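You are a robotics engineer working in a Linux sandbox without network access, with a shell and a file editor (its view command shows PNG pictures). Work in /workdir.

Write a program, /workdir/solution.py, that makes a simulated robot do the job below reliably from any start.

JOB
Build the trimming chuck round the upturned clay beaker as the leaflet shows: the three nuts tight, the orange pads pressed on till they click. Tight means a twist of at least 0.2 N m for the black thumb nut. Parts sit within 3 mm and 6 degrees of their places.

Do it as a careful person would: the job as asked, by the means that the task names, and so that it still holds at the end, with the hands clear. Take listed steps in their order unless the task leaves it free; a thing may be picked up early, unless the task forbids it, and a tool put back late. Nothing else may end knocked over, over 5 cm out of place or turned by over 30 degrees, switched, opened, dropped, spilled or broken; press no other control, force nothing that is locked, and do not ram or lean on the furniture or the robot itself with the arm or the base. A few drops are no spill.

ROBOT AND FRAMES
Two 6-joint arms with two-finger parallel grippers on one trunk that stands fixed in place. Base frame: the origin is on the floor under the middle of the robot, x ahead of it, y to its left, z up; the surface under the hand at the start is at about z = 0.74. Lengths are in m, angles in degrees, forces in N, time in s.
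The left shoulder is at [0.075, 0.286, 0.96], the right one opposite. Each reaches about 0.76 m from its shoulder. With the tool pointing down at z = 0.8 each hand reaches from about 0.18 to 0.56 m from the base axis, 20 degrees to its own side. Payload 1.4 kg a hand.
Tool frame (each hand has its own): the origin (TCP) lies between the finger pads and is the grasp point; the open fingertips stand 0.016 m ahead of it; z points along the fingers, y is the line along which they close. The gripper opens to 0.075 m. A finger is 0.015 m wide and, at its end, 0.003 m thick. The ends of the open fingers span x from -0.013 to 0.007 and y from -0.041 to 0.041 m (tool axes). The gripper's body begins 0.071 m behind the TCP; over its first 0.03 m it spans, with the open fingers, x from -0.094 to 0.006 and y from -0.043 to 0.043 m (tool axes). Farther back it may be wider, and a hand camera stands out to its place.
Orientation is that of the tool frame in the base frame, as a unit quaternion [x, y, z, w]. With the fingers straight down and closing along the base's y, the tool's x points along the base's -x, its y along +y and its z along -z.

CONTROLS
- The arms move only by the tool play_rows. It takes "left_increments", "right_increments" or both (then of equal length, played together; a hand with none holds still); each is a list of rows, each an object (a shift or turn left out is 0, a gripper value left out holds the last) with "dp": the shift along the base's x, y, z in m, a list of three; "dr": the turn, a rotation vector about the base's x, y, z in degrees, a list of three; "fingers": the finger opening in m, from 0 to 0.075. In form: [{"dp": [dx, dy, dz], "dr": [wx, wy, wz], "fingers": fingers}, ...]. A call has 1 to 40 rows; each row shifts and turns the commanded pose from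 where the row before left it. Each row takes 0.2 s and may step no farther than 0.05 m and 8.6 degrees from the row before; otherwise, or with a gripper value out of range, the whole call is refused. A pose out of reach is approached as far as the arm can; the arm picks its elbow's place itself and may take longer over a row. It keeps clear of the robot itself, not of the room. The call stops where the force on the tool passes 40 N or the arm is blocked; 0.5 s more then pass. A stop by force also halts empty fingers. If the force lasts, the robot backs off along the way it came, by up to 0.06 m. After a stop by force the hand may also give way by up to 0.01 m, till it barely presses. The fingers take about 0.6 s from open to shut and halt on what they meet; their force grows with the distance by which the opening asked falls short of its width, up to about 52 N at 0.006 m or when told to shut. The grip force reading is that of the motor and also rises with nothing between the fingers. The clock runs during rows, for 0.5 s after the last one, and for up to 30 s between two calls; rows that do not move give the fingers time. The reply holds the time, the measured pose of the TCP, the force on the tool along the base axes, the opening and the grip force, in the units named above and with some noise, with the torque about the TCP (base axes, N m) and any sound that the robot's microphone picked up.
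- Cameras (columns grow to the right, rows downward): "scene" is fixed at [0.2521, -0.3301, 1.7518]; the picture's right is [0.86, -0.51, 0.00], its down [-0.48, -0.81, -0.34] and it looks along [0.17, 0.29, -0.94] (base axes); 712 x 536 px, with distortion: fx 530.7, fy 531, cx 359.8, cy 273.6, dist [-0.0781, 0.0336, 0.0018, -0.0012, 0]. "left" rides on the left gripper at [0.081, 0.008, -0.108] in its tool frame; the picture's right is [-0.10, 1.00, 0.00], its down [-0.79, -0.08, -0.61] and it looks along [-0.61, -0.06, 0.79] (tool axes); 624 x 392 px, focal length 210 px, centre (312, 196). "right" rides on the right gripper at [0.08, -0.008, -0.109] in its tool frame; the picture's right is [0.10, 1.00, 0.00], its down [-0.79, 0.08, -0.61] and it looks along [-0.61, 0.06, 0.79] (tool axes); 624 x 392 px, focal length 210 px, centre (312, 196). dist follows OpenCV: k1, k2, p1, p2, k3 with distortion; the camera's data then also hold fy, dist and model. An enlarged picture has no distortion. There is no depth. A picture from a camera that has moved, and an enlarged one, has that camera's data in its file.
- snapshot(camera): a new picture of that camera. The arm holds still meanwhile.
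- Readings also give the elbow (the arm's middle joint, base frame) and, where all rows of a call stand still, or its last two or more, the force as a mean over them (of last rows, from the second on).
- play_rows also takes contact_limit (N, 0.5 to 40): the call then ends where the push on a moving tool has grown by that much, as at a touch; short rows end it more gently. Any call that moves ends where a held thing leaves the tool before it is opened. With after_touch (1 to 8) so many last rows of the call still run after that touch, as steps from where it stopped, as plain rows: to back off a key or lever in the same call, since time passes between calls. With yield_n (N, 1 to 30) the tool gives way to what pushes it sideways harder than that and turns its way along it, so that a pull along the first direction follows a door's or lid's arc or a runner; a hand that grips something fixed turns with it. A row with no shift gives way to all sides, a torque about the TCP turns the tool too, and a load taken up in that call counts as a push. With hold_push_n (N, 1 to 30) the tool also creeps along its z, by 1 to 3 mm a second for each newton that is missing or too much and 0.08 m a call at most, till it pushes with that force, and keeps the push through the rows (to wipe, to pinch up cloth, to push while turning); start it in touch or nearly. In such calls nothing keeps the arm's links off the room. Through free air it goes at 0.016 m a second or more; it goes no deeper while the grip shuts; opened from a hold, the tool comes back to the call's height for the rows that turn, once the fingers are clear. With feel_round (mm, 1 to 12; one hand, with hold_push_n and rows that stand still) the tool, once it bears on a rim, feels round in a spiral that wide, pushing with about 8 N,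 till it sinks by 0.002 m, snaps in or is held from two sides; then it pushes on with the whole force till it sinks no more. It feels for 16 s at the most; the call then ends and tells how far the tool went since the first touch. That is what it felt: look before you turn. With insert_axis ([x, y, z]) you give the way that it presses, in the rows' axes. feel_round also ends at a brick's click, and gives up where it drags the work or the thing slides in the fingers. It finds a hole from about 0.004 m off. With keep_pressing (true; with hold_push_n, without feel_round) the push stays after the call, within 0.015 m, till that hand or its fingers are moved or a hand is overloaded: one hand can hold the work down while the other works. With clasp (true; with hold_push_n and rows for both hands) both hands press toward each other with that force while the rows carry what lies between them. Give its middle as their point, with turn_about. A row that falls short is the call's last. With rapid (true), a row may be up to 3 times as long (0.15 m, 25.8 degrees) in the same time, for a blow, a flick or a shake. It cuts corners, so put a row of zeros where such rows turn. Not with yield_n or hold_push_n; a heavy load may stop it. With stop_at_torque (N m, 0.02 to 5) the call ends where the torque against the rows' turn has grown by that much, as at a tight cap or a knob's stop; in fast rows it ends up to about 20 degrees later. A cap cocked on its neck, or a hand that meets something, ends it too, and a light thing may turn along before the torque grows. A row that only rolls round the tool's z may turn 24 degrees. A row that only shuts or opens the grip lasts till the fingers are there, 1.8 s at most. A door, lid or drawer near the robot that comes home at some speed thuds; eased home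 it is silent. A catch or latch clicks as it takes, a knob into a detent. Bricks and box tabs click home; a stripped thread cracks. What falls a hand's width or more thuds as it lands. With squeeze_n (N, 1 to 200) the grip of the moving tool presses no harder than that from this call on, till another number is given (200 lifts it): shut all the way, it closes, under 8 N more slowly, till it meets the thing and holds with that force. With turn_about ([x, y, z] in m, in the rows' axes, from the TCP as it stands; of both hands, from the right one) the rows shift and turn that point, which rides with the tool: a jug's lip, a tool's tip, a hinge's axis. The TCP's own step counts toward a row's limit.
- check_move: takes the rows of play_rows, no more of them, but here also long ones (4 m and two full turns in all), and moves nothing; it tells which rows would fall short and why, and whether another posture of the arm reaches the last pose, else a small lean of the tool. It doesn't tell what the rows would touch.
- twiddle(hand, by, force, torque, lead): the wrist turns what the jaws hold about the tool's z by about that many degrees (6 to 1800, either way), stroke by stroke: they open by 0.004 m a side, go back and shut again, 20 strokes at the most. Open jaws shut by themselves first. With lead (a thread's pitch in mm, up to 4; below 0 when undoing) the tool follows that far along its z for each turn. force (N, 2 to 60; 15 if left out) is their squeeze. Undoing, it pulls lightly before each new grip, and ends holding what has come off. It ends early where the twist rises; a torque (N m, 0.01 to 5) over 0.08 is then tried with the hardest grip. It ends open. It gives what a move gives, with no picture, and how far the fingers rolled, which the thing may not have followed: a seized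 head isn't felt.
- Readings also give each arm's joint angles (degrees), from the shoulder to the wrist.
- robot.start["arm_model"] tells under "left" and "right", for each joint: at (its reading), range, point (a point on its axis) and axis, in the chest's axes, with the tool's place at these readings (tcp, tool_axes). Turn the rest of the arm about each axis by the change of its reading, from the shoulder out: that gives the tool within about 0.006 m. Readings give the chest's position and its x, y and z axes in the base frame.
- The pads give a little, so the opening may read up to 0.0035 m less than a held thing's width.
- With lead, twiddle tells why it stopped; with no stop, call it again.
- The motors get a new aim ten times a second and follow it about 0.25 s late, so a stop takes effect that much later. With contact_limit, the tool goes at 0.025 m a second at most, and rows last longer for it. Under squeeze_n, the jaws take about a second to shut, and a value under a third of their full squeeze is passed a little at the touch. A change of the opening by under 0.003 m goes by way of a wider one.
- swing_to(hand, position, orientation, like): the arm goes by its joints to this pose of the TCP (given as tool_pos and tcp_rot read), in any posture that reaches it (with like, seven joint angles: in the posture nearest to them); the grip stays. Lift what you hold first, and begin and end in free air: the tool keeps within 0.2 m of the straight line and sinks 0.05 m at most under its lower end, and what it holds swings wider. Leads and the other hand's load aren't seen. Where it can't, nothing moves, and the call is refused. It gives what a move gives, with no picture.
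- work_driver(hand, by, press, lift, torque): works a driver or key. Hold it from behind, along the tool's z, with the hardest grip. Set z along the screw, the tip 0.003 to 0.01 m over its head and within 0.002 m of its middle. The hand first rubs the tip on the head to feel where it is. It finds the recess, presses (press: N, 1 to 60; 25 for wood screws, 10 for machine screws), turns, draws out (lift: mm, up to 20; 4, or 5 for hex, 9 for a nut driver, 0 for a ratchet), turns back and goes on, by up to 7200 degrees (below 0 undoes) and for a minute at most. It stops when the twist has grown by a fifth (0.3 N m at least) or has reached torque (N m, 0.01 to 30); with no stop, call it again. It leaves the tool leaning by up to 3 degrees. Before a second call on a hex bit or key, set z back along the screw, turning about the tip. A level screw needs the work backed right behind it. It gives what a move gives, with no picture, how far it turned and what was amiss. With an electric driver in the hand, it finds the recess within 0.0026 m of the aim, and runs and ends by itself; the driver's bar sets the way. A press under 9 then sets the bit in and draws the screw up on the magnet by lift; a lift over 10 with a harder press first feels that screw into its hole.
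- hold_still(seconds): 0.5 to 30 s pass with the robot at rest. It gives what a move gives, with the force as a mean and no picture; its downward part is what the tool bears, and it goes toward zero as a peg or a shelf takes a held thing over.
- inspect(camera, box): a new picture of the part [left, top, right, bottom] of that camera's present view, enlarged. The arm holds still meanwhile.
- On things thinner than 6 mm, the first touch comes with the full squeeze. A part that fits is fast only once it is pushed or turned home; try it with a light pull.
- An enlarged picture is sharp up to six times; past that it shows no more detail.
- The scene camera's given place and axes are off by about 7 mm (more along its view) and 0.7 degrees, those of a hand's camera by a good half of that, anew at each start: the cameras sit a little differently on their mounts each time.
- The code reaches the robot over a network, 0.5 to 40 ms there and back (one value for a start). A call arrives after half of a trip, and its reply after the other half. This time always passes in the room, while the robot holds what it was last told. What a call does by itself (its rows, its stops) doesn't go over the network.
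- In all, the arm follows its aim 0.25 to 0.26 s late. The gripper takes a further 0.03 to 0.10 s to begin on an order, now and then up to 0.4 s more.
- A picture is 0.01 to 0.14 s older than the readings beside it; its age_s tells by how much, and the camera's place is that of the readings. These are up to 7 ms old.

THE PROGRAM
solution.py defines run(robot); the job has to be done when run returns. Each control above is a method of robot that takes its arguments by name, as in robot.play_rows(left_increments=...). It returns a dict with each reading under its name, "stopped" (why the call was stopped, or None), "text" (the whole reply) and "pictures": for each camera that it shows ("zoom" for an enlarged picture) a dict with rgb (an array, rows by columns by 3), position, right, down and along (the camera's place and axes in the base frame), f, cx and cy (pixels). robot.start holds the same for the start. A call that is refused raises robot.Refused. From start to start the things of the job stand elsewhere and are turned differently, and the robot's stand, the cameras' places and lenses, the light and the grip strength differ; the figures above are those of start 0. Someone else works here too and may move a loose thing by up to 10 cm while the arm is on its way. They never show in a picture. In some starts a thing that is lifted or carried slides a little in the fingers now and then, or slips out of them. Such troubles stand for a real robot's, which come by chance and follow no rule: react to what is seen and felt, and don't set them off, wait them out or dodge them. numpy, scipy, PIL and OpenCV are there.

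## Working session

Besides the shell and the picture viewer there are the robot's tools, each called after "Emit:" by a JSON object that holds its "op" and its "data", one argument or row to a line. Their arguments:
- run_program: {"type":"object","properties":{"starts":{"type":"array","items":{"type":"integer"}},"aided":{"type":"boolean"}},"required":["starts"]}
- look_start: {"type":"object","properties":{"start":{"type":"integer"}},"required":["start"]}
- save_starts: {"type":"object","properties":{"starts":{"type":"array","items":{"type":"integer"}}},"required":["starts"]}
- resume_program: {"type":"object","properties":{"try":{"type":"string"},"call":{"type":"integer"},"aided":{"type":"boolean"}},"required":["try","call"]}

Start 0 reads:
time_s: 0.0
left_tool_pos: [0.2647, 0.0696, 1.0015]
left_tcp_rot: [0.002, 1.0, 0.0, 0.002]
left_ft_force: [-0.1, 0.1, -0.7]
left_ft_torque: [0.01, -0.01, 0.01]
left_gripper_width: 0.075
left_grasp_force: 0.1
left_joint angles: [42.9, 14.9, 0.0, 82.8, 82.2, 90.2, 42.7]
left_elbow: [0.124, 0.2399, 1.2151]
right_tool_pos: [0.3132, -0.2405, 0.9718]
right_tcp_rot: [-0.001, 1.0, 0.002, 0.001]
right_ft_force: [-0.4, -0.5, 0.2]
right_ft_torque: [0.02, 0.03, 0.0]
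right_gripper_width: 0.075
right_grasp_force: 0.0
right_joint angles: [11.2, 6.7, 0.0, 99.4, 73.8, 89.8, 11.1]
right_elbow: [0.1098, -0.2899, 1.222]
chest position: [-0.0, 0.0, 0.9601]
chest axes: [[1.0, -0.0002, 0.0], [0.0002, 1.0, 0.0], [0.0, 0.0, 1.0]]
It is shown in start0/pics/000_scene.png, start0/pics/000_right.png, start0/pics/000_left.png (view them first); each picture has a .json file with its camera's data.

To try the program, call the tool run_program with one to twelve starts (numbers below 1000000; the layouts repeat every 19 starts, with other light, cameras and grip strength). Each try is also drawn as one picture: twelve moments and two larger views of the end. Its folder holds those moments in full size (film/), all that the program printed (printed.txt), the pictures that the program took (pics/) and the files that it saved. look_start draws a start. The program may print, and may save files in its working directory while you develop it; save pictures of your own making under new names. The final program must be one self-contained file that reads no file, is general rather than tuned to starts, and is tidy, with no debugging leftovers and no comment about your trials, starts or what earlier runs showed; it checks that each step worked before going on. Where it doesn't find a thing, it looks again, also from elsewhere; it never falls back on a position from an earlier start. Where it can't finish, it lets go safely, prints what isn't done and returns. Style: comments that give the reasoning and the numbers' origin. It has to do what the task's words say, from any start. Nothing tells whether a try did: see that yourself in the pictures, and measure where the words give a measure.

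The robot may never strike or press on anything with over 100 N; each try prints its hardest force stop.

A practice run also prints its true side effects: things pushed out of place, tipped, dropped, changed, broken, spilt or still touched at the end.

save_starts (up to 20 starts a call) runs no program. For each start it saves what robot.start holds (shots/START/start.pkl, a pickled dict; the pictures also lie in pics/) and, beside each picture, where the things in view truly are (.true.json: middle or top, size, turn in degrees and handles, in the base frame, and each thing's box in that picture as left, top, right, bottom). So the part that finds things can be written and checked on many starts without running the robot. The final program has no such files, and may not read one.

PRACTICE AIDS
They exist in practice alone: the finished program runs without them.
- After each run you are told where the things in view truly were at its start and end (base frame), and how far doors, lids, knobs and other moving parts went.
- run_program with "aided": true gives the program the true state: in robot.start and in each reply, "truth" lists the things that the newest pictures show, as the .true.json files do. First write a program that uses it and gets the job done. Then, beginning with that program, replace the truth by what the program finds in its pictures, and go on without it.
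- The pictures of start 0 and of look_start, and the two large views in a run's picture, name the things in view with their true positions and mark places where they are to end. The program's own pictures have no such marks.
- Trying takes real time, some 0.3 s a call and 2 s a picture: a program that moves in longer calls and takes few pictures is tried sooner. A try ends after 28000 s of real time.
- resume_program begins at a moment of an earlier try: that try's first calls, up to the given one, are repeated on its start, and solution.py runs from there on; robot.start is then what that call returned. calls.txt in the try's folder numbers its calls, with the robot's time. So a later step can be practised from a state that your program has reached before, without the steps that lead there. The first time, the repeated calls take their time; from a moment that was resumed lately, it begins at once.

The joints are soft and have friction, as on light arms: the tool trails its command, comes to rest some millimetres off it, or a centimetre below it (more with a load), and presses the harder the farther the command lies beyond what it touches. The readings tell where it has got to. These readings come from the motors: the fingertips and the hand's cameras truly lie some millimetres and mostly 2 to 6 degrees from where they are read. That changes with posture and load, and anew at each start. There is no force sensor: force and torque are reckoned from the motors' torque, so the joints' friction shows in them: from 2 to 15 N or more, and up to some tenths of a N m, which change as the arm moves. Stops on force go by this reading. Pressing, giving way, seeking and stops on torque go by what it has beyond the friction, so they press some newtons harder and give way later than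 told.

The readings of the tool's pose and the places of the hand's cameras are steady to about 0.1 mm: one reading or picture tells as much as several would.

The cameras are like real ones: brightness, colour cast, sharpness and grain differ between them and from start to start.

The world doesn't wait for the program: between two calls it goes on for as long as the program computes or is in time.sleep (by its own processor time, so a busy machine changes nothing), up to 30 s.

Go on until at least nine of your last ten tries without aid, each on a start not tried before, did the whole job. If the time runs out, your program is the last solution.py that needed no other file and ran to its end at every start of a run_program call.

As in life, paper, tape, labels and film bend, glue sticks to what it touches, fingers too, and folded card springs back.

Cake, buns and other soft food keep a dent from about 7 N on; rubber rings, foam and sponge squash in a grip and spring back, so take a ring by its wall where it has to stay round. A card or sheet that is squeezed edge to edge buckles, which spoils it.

```bash
cd /workdir; ls -laR . | head -50; cat start0/pics/*.json
```

```text
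.:
total 16
drwxr-xr-x  4 agent agent 4096 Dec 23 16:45 .
drwxr-xr-x 22 root  root  4096 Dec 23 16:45 ..
drwxr-xr-x  2 agent agent 4096 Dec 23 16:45 pics
drwxr-xr-x  3 agent agent 4096 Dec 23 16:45 start0

./pics:
total 8
drwxr-xr-x 2 agent agent 4096 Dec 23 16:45 .
drwxr-xr-x 4 agent agent 4096 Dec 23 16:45 ..

./start0:
total 12
drwxr-xr-x 3 agent agent 4096 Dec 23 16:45 .
drwxr-xr-x 4 agent agent 4096 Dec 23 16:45 ..
drwxr-xr-x 2 agent agent 4096 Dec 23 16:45 pics

./start0/pics:
total 1276
drwxr-xr-x 2 agent agent   4096 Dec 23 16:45 .
drwxr-xr-x 3 agent agent   4096 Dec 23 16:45 ..
-rw-r--r-- 1 agent agent    194 Jan  1  1970 000_left.json
-rw-r--r-- 1 agent agent 364329 Jan  1  1970 000_left.png
-rw-r--r-- 1 agent agent    199 Jan  1  1970 000_right.json
-rw-r--r-- 1 agent agent 376934 Jan  1  1970 000_right.png
-rw-r--r-- 1 agent agent    275 Jan  1  1970 000_scene.json
-rw-r--r-- 1 agent agent 538246 Jan  1  1970 000_scene.png
{"position": [0.1829, 0.0778, 1.1098], "right": [0.1018, 0.9948, 0.0015], "down": [0.7858, -0.0813, 0.613], "along": [0.61, -0.0612, -0.79], "f": 210.2, "cx": 312.0, "cy": 196.0, "age_s": 0.019}{"position": [0.2329, -0.2491, 1.0813], "right": [-0.0979, 0.9952, 0.0045], "down": [0.7869, 0.0746, 0.6127], "along": [0.6094, 0.0635, -0.7904], "f": 210.2, "cx": 312.0, "cy": 196.0, "age_s": 0.018}{"position": [0.2521, -0.3301, 1.7518], "right": [0.86, -0.5103, 0.0], "down": [-0.4795, -0.808, -0.3425], "along": [0.1748, 0.2945, -0.9395], "f": 530.7, "cx": 359.8, "cy": 273.6, "fy": 531.0, "dist": [-0.0781, 0.0336, 0.0018, -0.0012, 0], "model": "radial", "age_s": 0.026}
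```

View /workdir/start0/pics/000_scene.png

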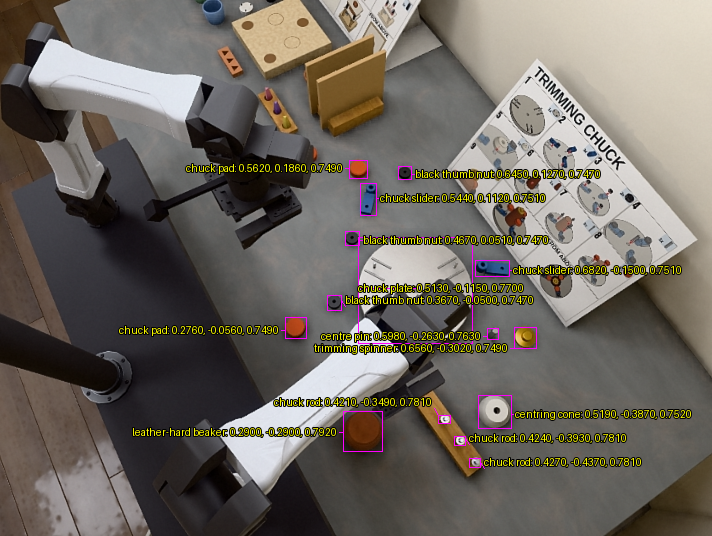

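View /workdir/start0/pics/000_right.png

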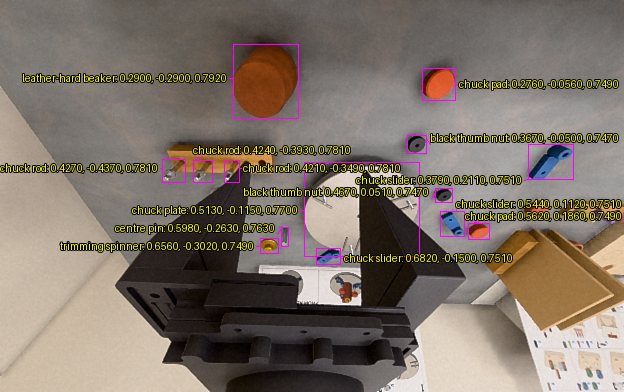

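View /workdir/start0/pics/000_left.png

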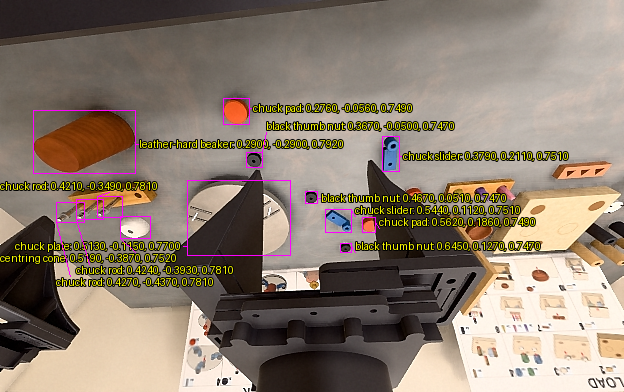

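Emit:
{"op": "save_starts", "data": {
  "starts": [0,1,2,3,4,5,6,7,8,9,10,11,12,13,14,15,16,17,18]
}}

```text
shots/0: start.pkl, pics/000_scene.true.json, pics/000_right.true.json, pics/000_left.true.json
shots/1: start.pkl, pics/000_scene.true.json, pics/000_right.true.json, pics/000_left.true.json
shots/2: start.pkl, pics/000_scene.true.json, pics/000_right.true.json, pics/000_left.true.json
shots/3: start.pkl, pics/000_scene.true.json, pics/000_right.true.json, pics/000_left.true.json
shots/4: start.pkl, pics/000_scene.true.json, pics/000_right.true.json, pics/000_left.true.json
shots/5: start.pkl, pics/000_scene.true.json, pics/000_right.true.json, pics/000_left.true.json
shots/6: start.pkl, pics/000_scene.true.json, pics/000_right.true.json, pics/000_left.true.json
shots/7: start.pkl, pics/000_scene.true.json, pics/000_right.true.json, pics/000_left.true.json
shots/8: start.pkl, pics/000_scene.true.json, pics/000_right.true.json, pics/000_left.true.json
shots/9: start.pkl, pics/000_scene.true.json, pics/000_right.true.json, pics/000_left.true.json
shots/10: start.pkl, pics/000_scene.true.json, pics/000_right.true.json, pics/000_left.true.json
shots/11: start.pkl, pics/000_scene.true.json, pics/000_right.true.json, pics/000_left.true.json
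shots/12: start.pkl, pics/000_scene.true.json, pics/000_right.true.json, pics/000_left.true.json
shots/13: start.pkl, pics/000_scene.true.json, pics/000_right.true.json, pics/000_left.true.json
shots/14: start.pkl, pics/000_scene.true.json, pics/000_right.true.json, pics/000_left.true.json
shots/15: start.pkl, pics/000_scene.true.json, pics/000_right.true.json, pics/000_left.true.json
shots/16: start.pkl, pics/000_scene.true.json, pics/000_right.true.json, pics/000_left.true.json
shots/17: start.pkl, pics/000_scene.true.json, pics/000_right.true.json, pics/000_left.true.json
shots/18: start.pkl, pics/000_scene.true.json, pics/000_right.true.json, pics/000_left.true.json
```

```bash
cd /workdir; nproc; free -g; python3 -c "import sys, numpy, scipy, cv2, PIL; print(sys.version, numpy.__version__, scipy.__version__, cv2.__version__, PIL.__version__)"; pip list 2>/dev/null | head -50
```

```text
2
               total        used        free      shared  buff/cache   available
Mem:               3           0           3           0           0           3
Swap:              0           0           0
3.13.15 (main, Aug  5 2026, 12:25:43) [GCC 15.3.0] 2.3.5 1.16.1 4.12.0 12.3.0
```

```bash
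cd /workdir; ls -R shots/0; cat shots/0/pics/000_scene.true.json; echo; python3 -c "
import pickle
s=pickle.load(open('shots/0/start.pkl','rb'))
for k,v in s.items():
    if k=='pictures':
        for c,p in v.items(): print(c,{a:(b.shape if a=='rgb' else b) for a,b in p.items()})
    else: print(k,':',v)
"
```

```text
shots/0:
pics
start.pkl

shots/0/pics:
000_left.json
000_left.png
000_left.true.json
000_right.json
000_right.png
000_right.true.json
000_scene.json
000_scene.png
000_scene.true.json
{"time_s": 0.0, "things": [{"name": "chuck plate", "centre": [0.513, -0.115, 0.77], "size": [0.224, 0.224, 0.06], "yaw": -90.0, "tilt": 0, "foot_top_z": [0.74, 0.8], "box": [358, 237, 472, 343]}, {"name": "centre pin", "centre": [0.598, -0.263, 0.763], "size": [0.012, 0.012, 0.046], "yaw": 0.0, "tilt": 0, "foot_top_z": [0.74, 0.786], "box": [487, 328, 498, 339]}, {"name": "centring cone", "centre": [0.519, -0.387, 0.752], "size": [0.059, 0.059, 0.024], "yaw": 78.0, "tilt": 0, "foot_top_z": [0.74, 0.764], "box": [478, 395, 511, 428]}, {"name": "leather-hard beaker", "centre": [0.29, -0.29, 0.792], "size": [0.071, 0.071, 0.105], "yaw": 79.0, "tilt": 0, "foot_top_z": [0.74, 0.845], "box": [343, 411, 382, 451]}, {"name": "trimming spinner", "centre": [0.656, -0.302, 0.749], "size": [0.042, 0.042, 0.019], "yaw": 128.0, "tilt": 0, "foot_top_z": [0.74, 0.759], "box": [514, 327, 536, 348]}, {"name": "chuck slider", "centre": [0.682, -0.15, 0.751], "size": [0.066, 0.024, 0.022], "yaw": -37.0, "tilt": 0, "foot_top_z": [0.74, 0.762], "box": [475, 260, 509, 276]}, {"name": "chuck rod", "centre": [0.421, -0.349, 0.781], "size": [0.015, 0.015, 0.072], "yaw": -86.0, "tilt": 0, "foot_top_z": [0.745, 0.817], "box": [438, 415, 450, 423]}, {"name": "chuck slider", "centre": [0.544, 0.112, 0.751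], "size": [0.066, 0.024, 0.022], "yaw": -133.0, "tilt": 0, "foot_top_z": [0.74, 0.762], "box": [360, 183, 376, 215]}, {"name": "chuck rod", "centre": [0.424, -0.393, 0.781], "size": [0.015, 0.015, 0.072], "yaw": -86.0, "tilt": 0, "foot_top_z": [0.745, 0.817], "box": [454, 436, 465, 445]}, {"name": "chuck slider", "centre": [0.379, 0.211, 0.751], "size": [0.066, 0.024, 0.022], "yaw": 5.0, "tilt": 0, "foot_top_z": [0.74, 0.762]}, {"name": "chuck rod", "centre": [0.427, -0.437, 0.781], "size": [0.015, 0.015, 0.072], "yaw": -86.0, "tilt": 0, "foot_top_z": [0.745, 0.817], "box": [469, 458, 480, 467]}, {"name": "black thumb nut", "centre": [0.467, 0.051, 0.747], "size": [0.027, 0.027, 0.014], "yaw": 68.0, "tilt": 0, "foot_top_z": [0.74, 0.754], "box": [345, 231, 359, 245]}, {"name": "chuck pad", "centre": [0.562, 0.186, 0.749], "size": [0.038, 0.038, 0.018], "yaw": -111.0, "tilt": 0, "foot_top_z": [0.74, 0.758], "box": [349, 160, 367, 178]}, {"name": "black thumb nut", "centre": [0.645, 0.127, 0.747], "size": [0.027, 0.027, 0.014], "yaw": -64.0, "tilt": 0, "foot_top_z": [0.74, 0.754], "box": [398, 166, 411, 179]}, {"name": "chuck pad", "centre": [0.276, -0.056, 0.749], "size": [0.038, 0.038, 0.018], "yaw": -100.0, "tilt": 0, "foot_top_z": [0.74, 0.758], "box": [285, 317, 306, 338]}, {"name": "black thumb nut", "centre": [0.367, -0.05, 0.747], "size": [0.027, 0.027, 0.014], "yaw": 24.0, "tilt": 0, "foot_top_z": [0.74, 0.754], "box": [327, 295, 341, 310]}]}
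stopped : None
text : time_s: 0.0
left_tool_pos: [0.2647, 0.0696, 1.0015]
left_tcp_rot: [0.002, 1.0, 0.0, 0.002]
left_ft_force: [-0.1, 0.1, -0.7]
left_ft_torque: [0.01, -0.01, 0.01]
left_gripper_width: 0.075
left_grasp_force: 0.1
left_joint angles: [42.9, 14.9, 0.0, 82.8, 82.2, 90.2, 42.7]
left_elbow: [0.124, 0.2399, 1.2151]
right_tool_pos: [0.3132, -0.2405, 0.9718]
right_tcp_rot: [-0.001, 1.0, 0.002, 0.001]
right_ft_force: [-0.4, -0.5, 0.2]
right_ft_torque: [0.02, 0.03, 0.0]
right_gripper_width: 0.075
right_grasp_force: 0.0
right_joint angles: [11.2, 6.7, 0.0, 99.4, 73.8, 89.8, 11.1]
right_elbow: [0.1098, -0.2899, 1.222]
chest position: [-0.0, 0.0, 0.9601]
chest axes: [[1.0, -0.0002, 0.0], [0.0002, 1.0, 0.0], [0.0, 0.0, 1.0]]
time_s : 0.0
left_tool_pos : [0.2647, 0.0696, 1.0015]
left_tcp_rot : [0.002, 1.0, 0.0, 0.002]
left_ft_force : [-0.1, 0.1, -0.7]
left_ft_torque : [0.01, -0.01, 0.01]
left_gripper_width : 0.075
left_grasp_force : 0.1
left_joint angles : [42.9, 14.9, 0.0, 82.8, 82.2, 90.2, 42.7]
left_elbow : [0.124, 0.2399, 1.2151]
right_tool_pos : [0.3132, -0.2405, 0.9718]
right_tcp_rot : [-0.001, 1.0, 0.002, 0.001]
right_ft_force : [-0.4, -0.5, 0.2]
right_ft_torque : [0.02, 0.03, 0.0]
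right_gripper_width : 0.075
right_grasp_force : 0.0
right_joint angles : [11.2, 6.7, 0.0, 99.4, 73.8, 89.8, 11.1]
right_elbow : [0.1098, -0.2899, 1.222]
chest position : [-0.0, 0.0, 0.9601]
chest axes : [[1.0, -0.0002, 0.0], [0.0002, 1.0, 0.0], [0.0, 0.0, 1.0]]
scene {'position': array([ 0.2521, -0.3301,  1.7518]), 'right': array([ 0.86  , -0.5103,  0.    ]), 'down': array([-0.4795, -0.808 , -0.3425]), 'along': array([ 0.1748,  0.2945, -0.9395]), 'f': 530.7, 'cx': 359.8, 'cy': 273.6, 'fy': 531.0, 'dist': array([-0.0781,  0.0336,  0.0018, -0.0012,  0.    ]), 'model': 'radial', 'age_s': 0.026, 'rgb': (536, 712, 3)}
right {'position': array([ 0.2329, -0.2491,  1.0813]), 'right': array([-0.0979,  0.9952,  0.0045]), 'down': array([0.7869, 0.0746, 0.6127]), 'along': array([ 0.6094,  0.0635, -0.7904]), 'f': 210.2, 'cx': 312.0, 'cy': 196.0, 'age_s': 0.018, 'rgb': (392, 624, 3)}
left {'position': array([0.1829, 0.0778, 1.1098]), 'right': array([0.1018, 0.9948, 0.0015]), 'down': array([ 0.7858, -0.0813,  0.613 ]), 'along': array([ 0.61  , -0.0612, -0.79  ]), 'f': 210.2, 'cx': 312.0, 'cy': 196.0, 'age_s': 0.019, 'rgb': (392, 624, 3)}
arm_model : {'left': {'at': [42.87, 14.88, 0.0, 82.8, 82.21, 90.16, 42.73], 'range': [[-148.0, 173.0], [-88.0, 118.0], [0.0, 0.0], [2.0, 175.0], [-88.0, 88.0], [2.0, 178.0], [-118.0, 118.0]], 'point': [[0.06, 0.3, -0.0409], [0.0746, 0.2864, 0.0], [0.0746, 0.2864, 0.0], [0.1243, 0.2402, 0.2551], [0.3081, 0.0696, 0.2818], [0.3372, 0.0426, 0.2079], [0.3084, 0.0695, 0.1725]], 'axis': [[0.0, 0.0, -1.0], [0.6804, 0.7329, 0.0], [0.0, 0.0, 0.0], [0.6804, 0.7329, 0.0], [0.6804, 0.7329, 0.0], [0.7329, -0.6804, 0.0018], [-0.0032, -0.0008, 1.0]], 'slides': [False, False, False, False, False, False, False], 'tcp': [0.2648, 0.0698, 0.0414], 'tool_axes': [[-1.0, 0.0025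, -0.0032], [0.0025, 1.0, 0.0008], [0.0032, 0.0008, -1.0]]}, 'right': {'at': [11.24, 6.65, 0.0, 99.44, 73.77, 89.79, 11.11], 'range': [[-148.0, 173.0], [-88.0, 118.0], [0.0, 0.0], [2.0, 175.0], [-88.0, 88.0], [2.0, 178.0], [-118.0, 118.0]], 'point': [[0.06, -0.3, -0.0409], [0.0796, -0.2961, 0.0], [0.0796, -0.2961, 0.0], [0.1096, -0.2901, 0.2622], [0.3568, -0.241, 0.252], [0.3957, -0.2333, 0.1781], [0.357, -0.2408, 0.1427]], 'axis': [[0.0, 0.0, 1.0], [-0.195, 0.9808, 0.0], [0.0, 0.0, 0.0], [-0.195, 0.9808, 0.0], [-0.195, 0.9808, 0.0], [-0.9808, -0.195, -0.0025], [0.0018, 0.004, -1.0]], 'slides': [False, False, False, False, False, False, False], 'tcp': [0.3133, -0.2404, 0.0116], 'tool_axes': [[-1.0, -0.0023, -0.0018], [-0.0023, 1.0, 0.004], [0.0018, 0.004, -1.0]]}}
```

```bash
cd /workdir; mkdir -p tmp; python3 -c "
import cv2, numpy as np
for k,grp in enumerate([range(0,4),range(4,8),range(8,12),range(12,16),range(15,19)]):
    ims=[cv2.imread(f'shots/{i}/pics/000_scene.png') for i in grp]
    print([i.shape for i in ims])
    ims=[cv2.resize(i,(712,536)) for i in ims]
    cv2.imwrite(f'tmp/m{k}.png',np.vstack([np.hstack(ims[:2]),np.hstack(ims[2:])]))
"
cat > solution.py <<'E'
def run(robot):
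    r=robot.inspect(camera="scene", box=[440,50,700,330])
    print(r['text'])
    print({k:(v.shape if k=='rgb' else v) for k,v in r['pictures']['zoom'].items()})
    for b in ([490,60,610,150],[450,120,570,210],[540,110,660,200],[470,170,590,260],[570,170,690,260],[520,230,640,320]):
        r=robot.inspect(camera="scene", box=b)
    print([m for m in dir(robot) if not m.startswith('_')])
E
```

```text
[(536, 712, 3), (536, 712, 3), (536, 712, 3), (536, 712, 3)]
[(536, 712, 3), (536, 712, 3), (536, 712, 3), (536, 712, 3)]
[(536, 712, 3), (536, 712, 3), (536, 712, 3), (536, 712, 3)]
[(536, 712, 3), (536, 712, 3), (536, 712, 3), (536, 712, 3)]
[(536, 712, 3), (536, 712, 3), (536, 712, 3), (536, 712, 3)]
```

Emit:
{"op": "run_program", "data": {
  "starts": [0]
}}

```text
start 0: the program ran to its end; ended at 0 s after 7 calls; force stops 0; side effects: none; picture: runs/002_start0/film.png
truly, at the start (base frame, m): chuck plate middle [0.513, -0.115, 0.77], turned -90.0 degrees; centre pin middle [0.598, -0.263, 0.763], turned 0.0 degrees; centring cone middle [0.519, -0.387, 0.752], turned 78.0 degrees; leather-hard beaker middle [0.29, -0.29, 0.792], turned 79.0 degrees; trimming spinner middle [0.656, -0.302, 0.749], turned 128.0 degrees; chuck slider middle [0.682, -0.15, 0.751], turned -37.0 degrees; chuck rod middle [0.421, -0.349, 0.781], turned -86.0 degrees; chuck slider middle [0.544, 0.112, 0.751], turned -133.0 degrees; chuck rod middle [0.424, -0.393, 0.781], turned -86.0 degrees; chuck slider middle [0.379, 0.211, 0.751], turned 5.0 degrees; chuck rod middle [0.427, -0.437, 0.781], turned -86.0 degrees; black thumb nut middle [0.467, 0.051, 0.747], turned 68.0 degrees; chuck pad middle [0.562, 0.186, 0.749], turned -111.0 degrees;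 black thumb nut middle [0.645, 0.127, 0.747], turned -64.0 degrees; chuck pad middle [0.276, -0.056, 0.749], turned -100.0 degrees; black thumb nut middle [0.367, -0.05, 0.747], turned 24.0 degrees
truly, at the end (base frame, m): chuck plate middle [0.513, -0.115, 0.77], turned -90.0 degrees; centre pin middle [0.598, -0.263, 0.763], turned 0.0 degrees; centring cone middle [0.519, -0.387, 0.752], turned 78.0 degrees; leather-hard beaker middle [0.29, -0.29, 0.792], turned 79.0 degrees; trimming spinner middle [0.656, -0.302, 0.749], turned 128.0 degrees; chuck slider middle [0.682, -0.15, 0.751], turned -37.0 degrees; chuck rod middle [0.421, -0.349, 0.781], turned -86.0 degrees; chuck slider middle [0.544, 0.112, 0.751], turned -133.0 degrees; chuck rod middle [0.424, -0.393, 0.781], turned -86.0 degrees; chuck slider middle [0.379, 0.211, 0.751], turned 5.0 degrees; chuck rod middle [0.427, -0.437, 0.781], turned -86.0 degrees; black thumb nut middle [0.467, 0.051, 0.747], turned 68.0 degrees; chuck pad middle [0.562, 0.186, 0.749], turned -111.0 degrees; black thumb nut middle [0.645, 0.127, 0.747], turned -64.0 degrees; chuck pad middle [0.276, -0.056, 0.749], turned -100.0 degrees; black thumb nut middle [0.367, -0.05, 0.747], turned 24.0 degrees
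1.85 times; it has an f, cx and cy of its own
{'position': array([ 0.2521, -0.3301,  1.7518]), 'right': array([ 0.86  , -0.5103,  0.    ]), 'down': array([-0.4795, -0.808 , -0.3425]), 'along': array([ 0.1748,  0.2945, -0.9395]), 'f': 983.2, 'cx': 3.7, 'cy': 432.0, 'age_s': 0.023, 'rgb': (539, 712, 3)}
['Refused', 'start']
```

```bash
cd /workdir; ls -R runs/002_start0; cat runs/002_start0/calls.txt
```

```text
runs/002_start0:
calls.txt
film
film.png
pics
printed.txt
solution.py

runs/002_start0/film:
00_0s.png
01_0s.png
02_0s.png
03_0s.png
04_0s.png
05_0s.png
06_0s.png
07_0s.png
08_0s.png
09_0s.png
10_0s.png
11_0s.png

runs/002_start0/pics:
000_left.json
000_left.png
000_right.json
000_right.png
000_scene.json
000_scene.png
001_zoom.json
001_zoom.png
002_zoom.json
002_zoom.png
003_zoom.json
003_zoom.png
004_zoom.json
004_zoom.png
005_zoom.json
005_zoom.png
006_zoom.json
006_zoom.png
007_zoom.json
007_zoom.png
1 0.0 s inspect
2 0.0 s inspect
3 0.1 s inspect
4 0.1 s inspect
5 0.1 s inspect
6 0.1 s inspect
7 0.1 s inspect
```

View /workdir/runs/002_start0/film.png

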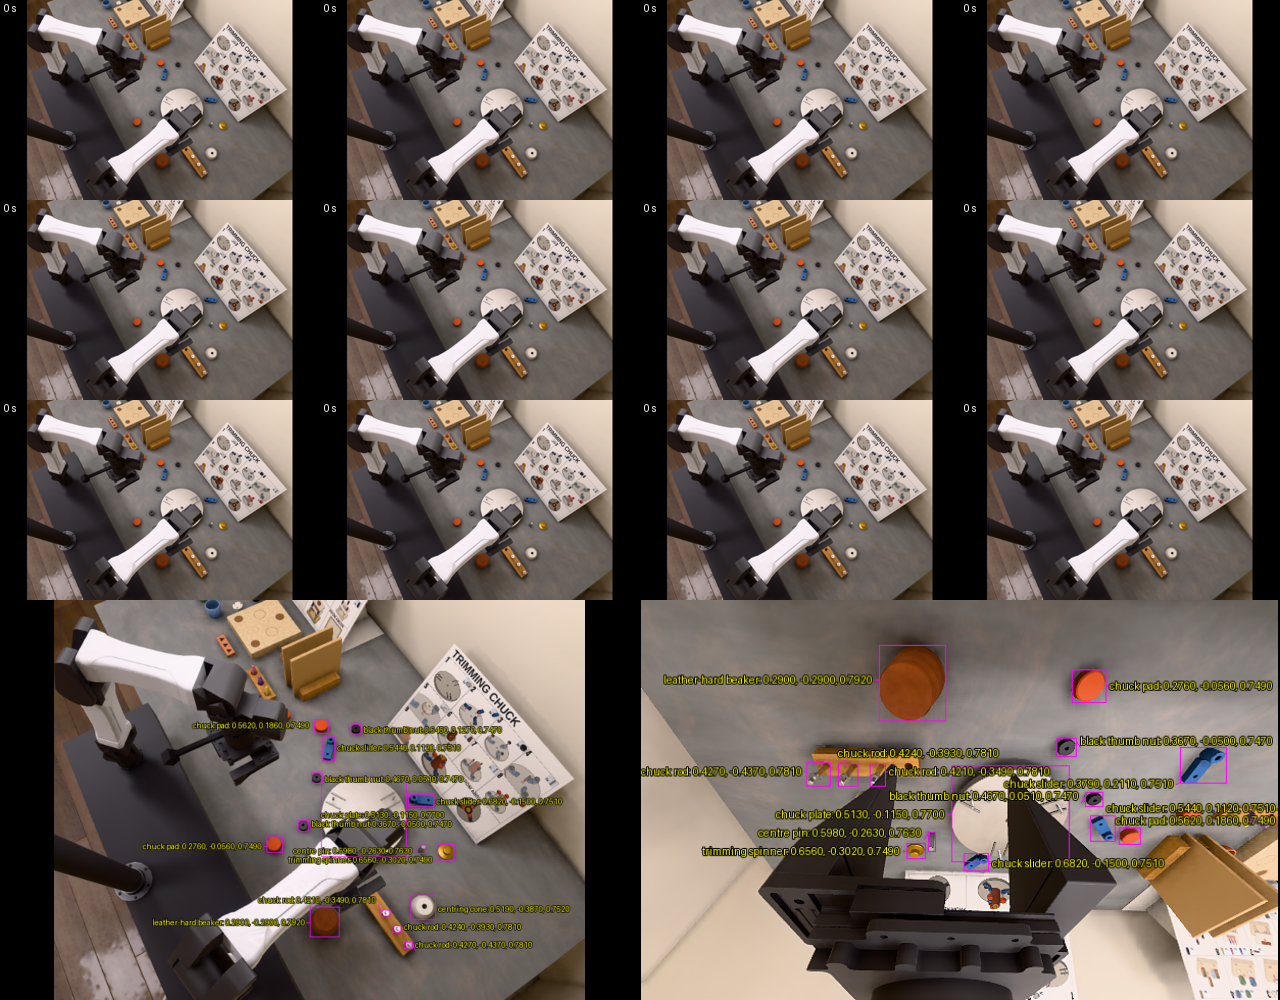

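View /workdir/tmp/m0.png

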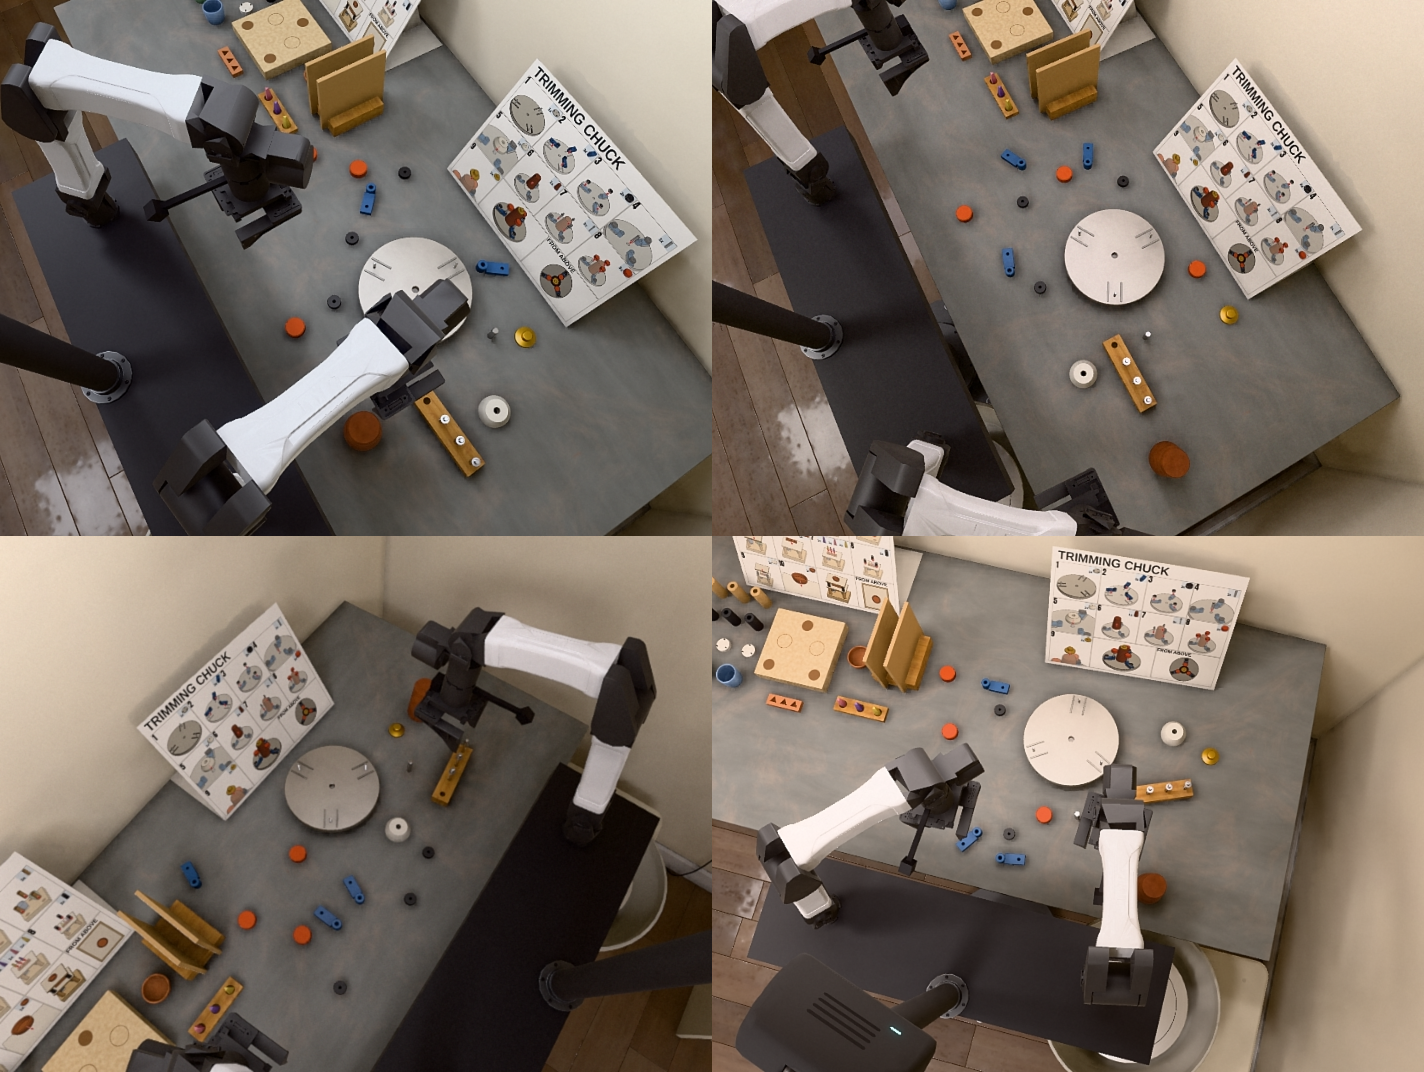

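```bash
cd /workdir; cat > solution.py <<'E'
def run(robot):
    r=robot.inspect(camera="scene", box=[330,0,545,160])
    for y in (15,55,95):
        for x in (330,425):
            r=robot.inspect(camera="scene", box=[x,y+(8 if x>400 else 0),x+112,y+62+(8 if x>400 else 0)])
            print(r['text'])
    r=robot.inspect(camera="scene", box=[300,150,418,255])
E
```

```text
(no output)
```

Emit:
{"op": "run_program", "data": {
  "starts": [3]
}}

```text
start 3: the program ran to its end; ended at 0 s after 8 calls; force stops 0; side effects: none; picture: runs/003_start3/film.png
truly, at the start (base frame, m): chuck plate middle [0.571, -0.107, 0.77], turned -87.0 degrees; centre pin middle [0.4, -0.164, 0.763], turned 34.0 degrees; centring cone middle [0.653, -0.34, 0.752], turned 137.0 degrees; leather-hard beaker middle [0.278, -0.363, 0.792], turned -147.0 degrees; trimming spinner middle [0.621, -0.439, 0.749], turned -170.0 degrees; chuck slider middle [0.267, -0.04, 0.751], turned -79.0 degrees; chuck rod middle [0.491, -0.311, 0.781], turned -68.0 degrees; chuck slider middle [0.664, 0.107, 0.751], turned -89.0 degrees; chuck rod middle [0.508, -0.352, 0.781], turned -68.0 degrees; chuck slider middle [0.289, 0.064, 0.751], turned 145.0 degrees; chuck rod middle [0.524, -0.392, 0.781], turned -68.0 degrees; black thumb nut middle [0.384, -0.249, 0.747], turned 132.0 degrees; chuck pad middle [0.526, 0.181, 0.749], turned 13.0 degrees; black thumb nut middle [0.322, -0.021, 0.747], turned -109.0 degrees; chuck pad middle [0.385, -0.089, 0.749], turned -79.0 degrees; black thumb nut middle [0.607, 0.08, 0.747], turned 75.0 degrees
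truly, at the end (base frame, m): chuck plate middle [0.571, -0.107, 0.77], turned -87.0 degrees; centre pin middle [0.4, -0.164, 0.763], turned 34.0 degrees; centring cone middle [0.653, -0.34, 0.752], turned 137.0 degrees; leather-hard beaker middle [0.278, -0.363, 0.792], turned -147.0 degrees; trimming spinner middle [0.621, -0.439, 0.749], turned -170.0 degrees; chuck slider middle [0.267, -0.04, 0.751], turned -79.0 degrees; chuck rod middle [0.491, -0.311, 0.781], turned -68.0 degrees; chuck slider middle [0.664, 0.107, 0.751], turned -89.0 degrees; chuck rod middle [0.508, -0.352, 0.781], turned -68.0 degrees; chuck slider middle [0.289, 0.064, 0.751], turned 145.0 degrees; chuck rod middle [0.524, -0.392, 0.781], turned -68.0 degrees; black thumb nut middle [0.384, -0.249, 0.747], turned 132.0 degrees; chuck pad middle [0.526, 0.181, 0.749], turned 13.0 degrees; black thumb nut middle [0.322, -0.021, 0.747], turned -109.0 degrees; chuck pad middle [0.385, -0.089, 0.749], turned -79.0 degrees; black thumb nut middle [0.607, 0.08, 0.747], turned 75.0 degrees
6.26 times; it has an f, cx and cy of its own
6.18 times; it has an f, cx and cy of its own
6.28 times; it has an f, cx and cy of its own
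6.20 times; it has an f, cx and cy of its own
6.30 times; it has an f, cx and cy of its own
6.23 times; it has an f, cx and cy of its own
```

```bash
cd /workdir; python3 -c "
import cv2, numpy as np
ims=[cv2.imread(f'runs/003_start3/pics/00{i}_zoom.png') for i in range(2,8)]
print([i.shape for i in ims])
ims=[cv2.resize(i,(712,396)) for i in ims]
cv2.imwrite('tmp/leaf.png',np.vstack([np.hstack(ims[0:2]),np.hstack(ims[2:4]),np.hstack(ims[4:6])]))
"
```

```text
[(539, 712, 3), (539, 712, 3), (539, 712, 3), (539, 712, 3), (539, 712, 3), (539, 712, 3)]
```

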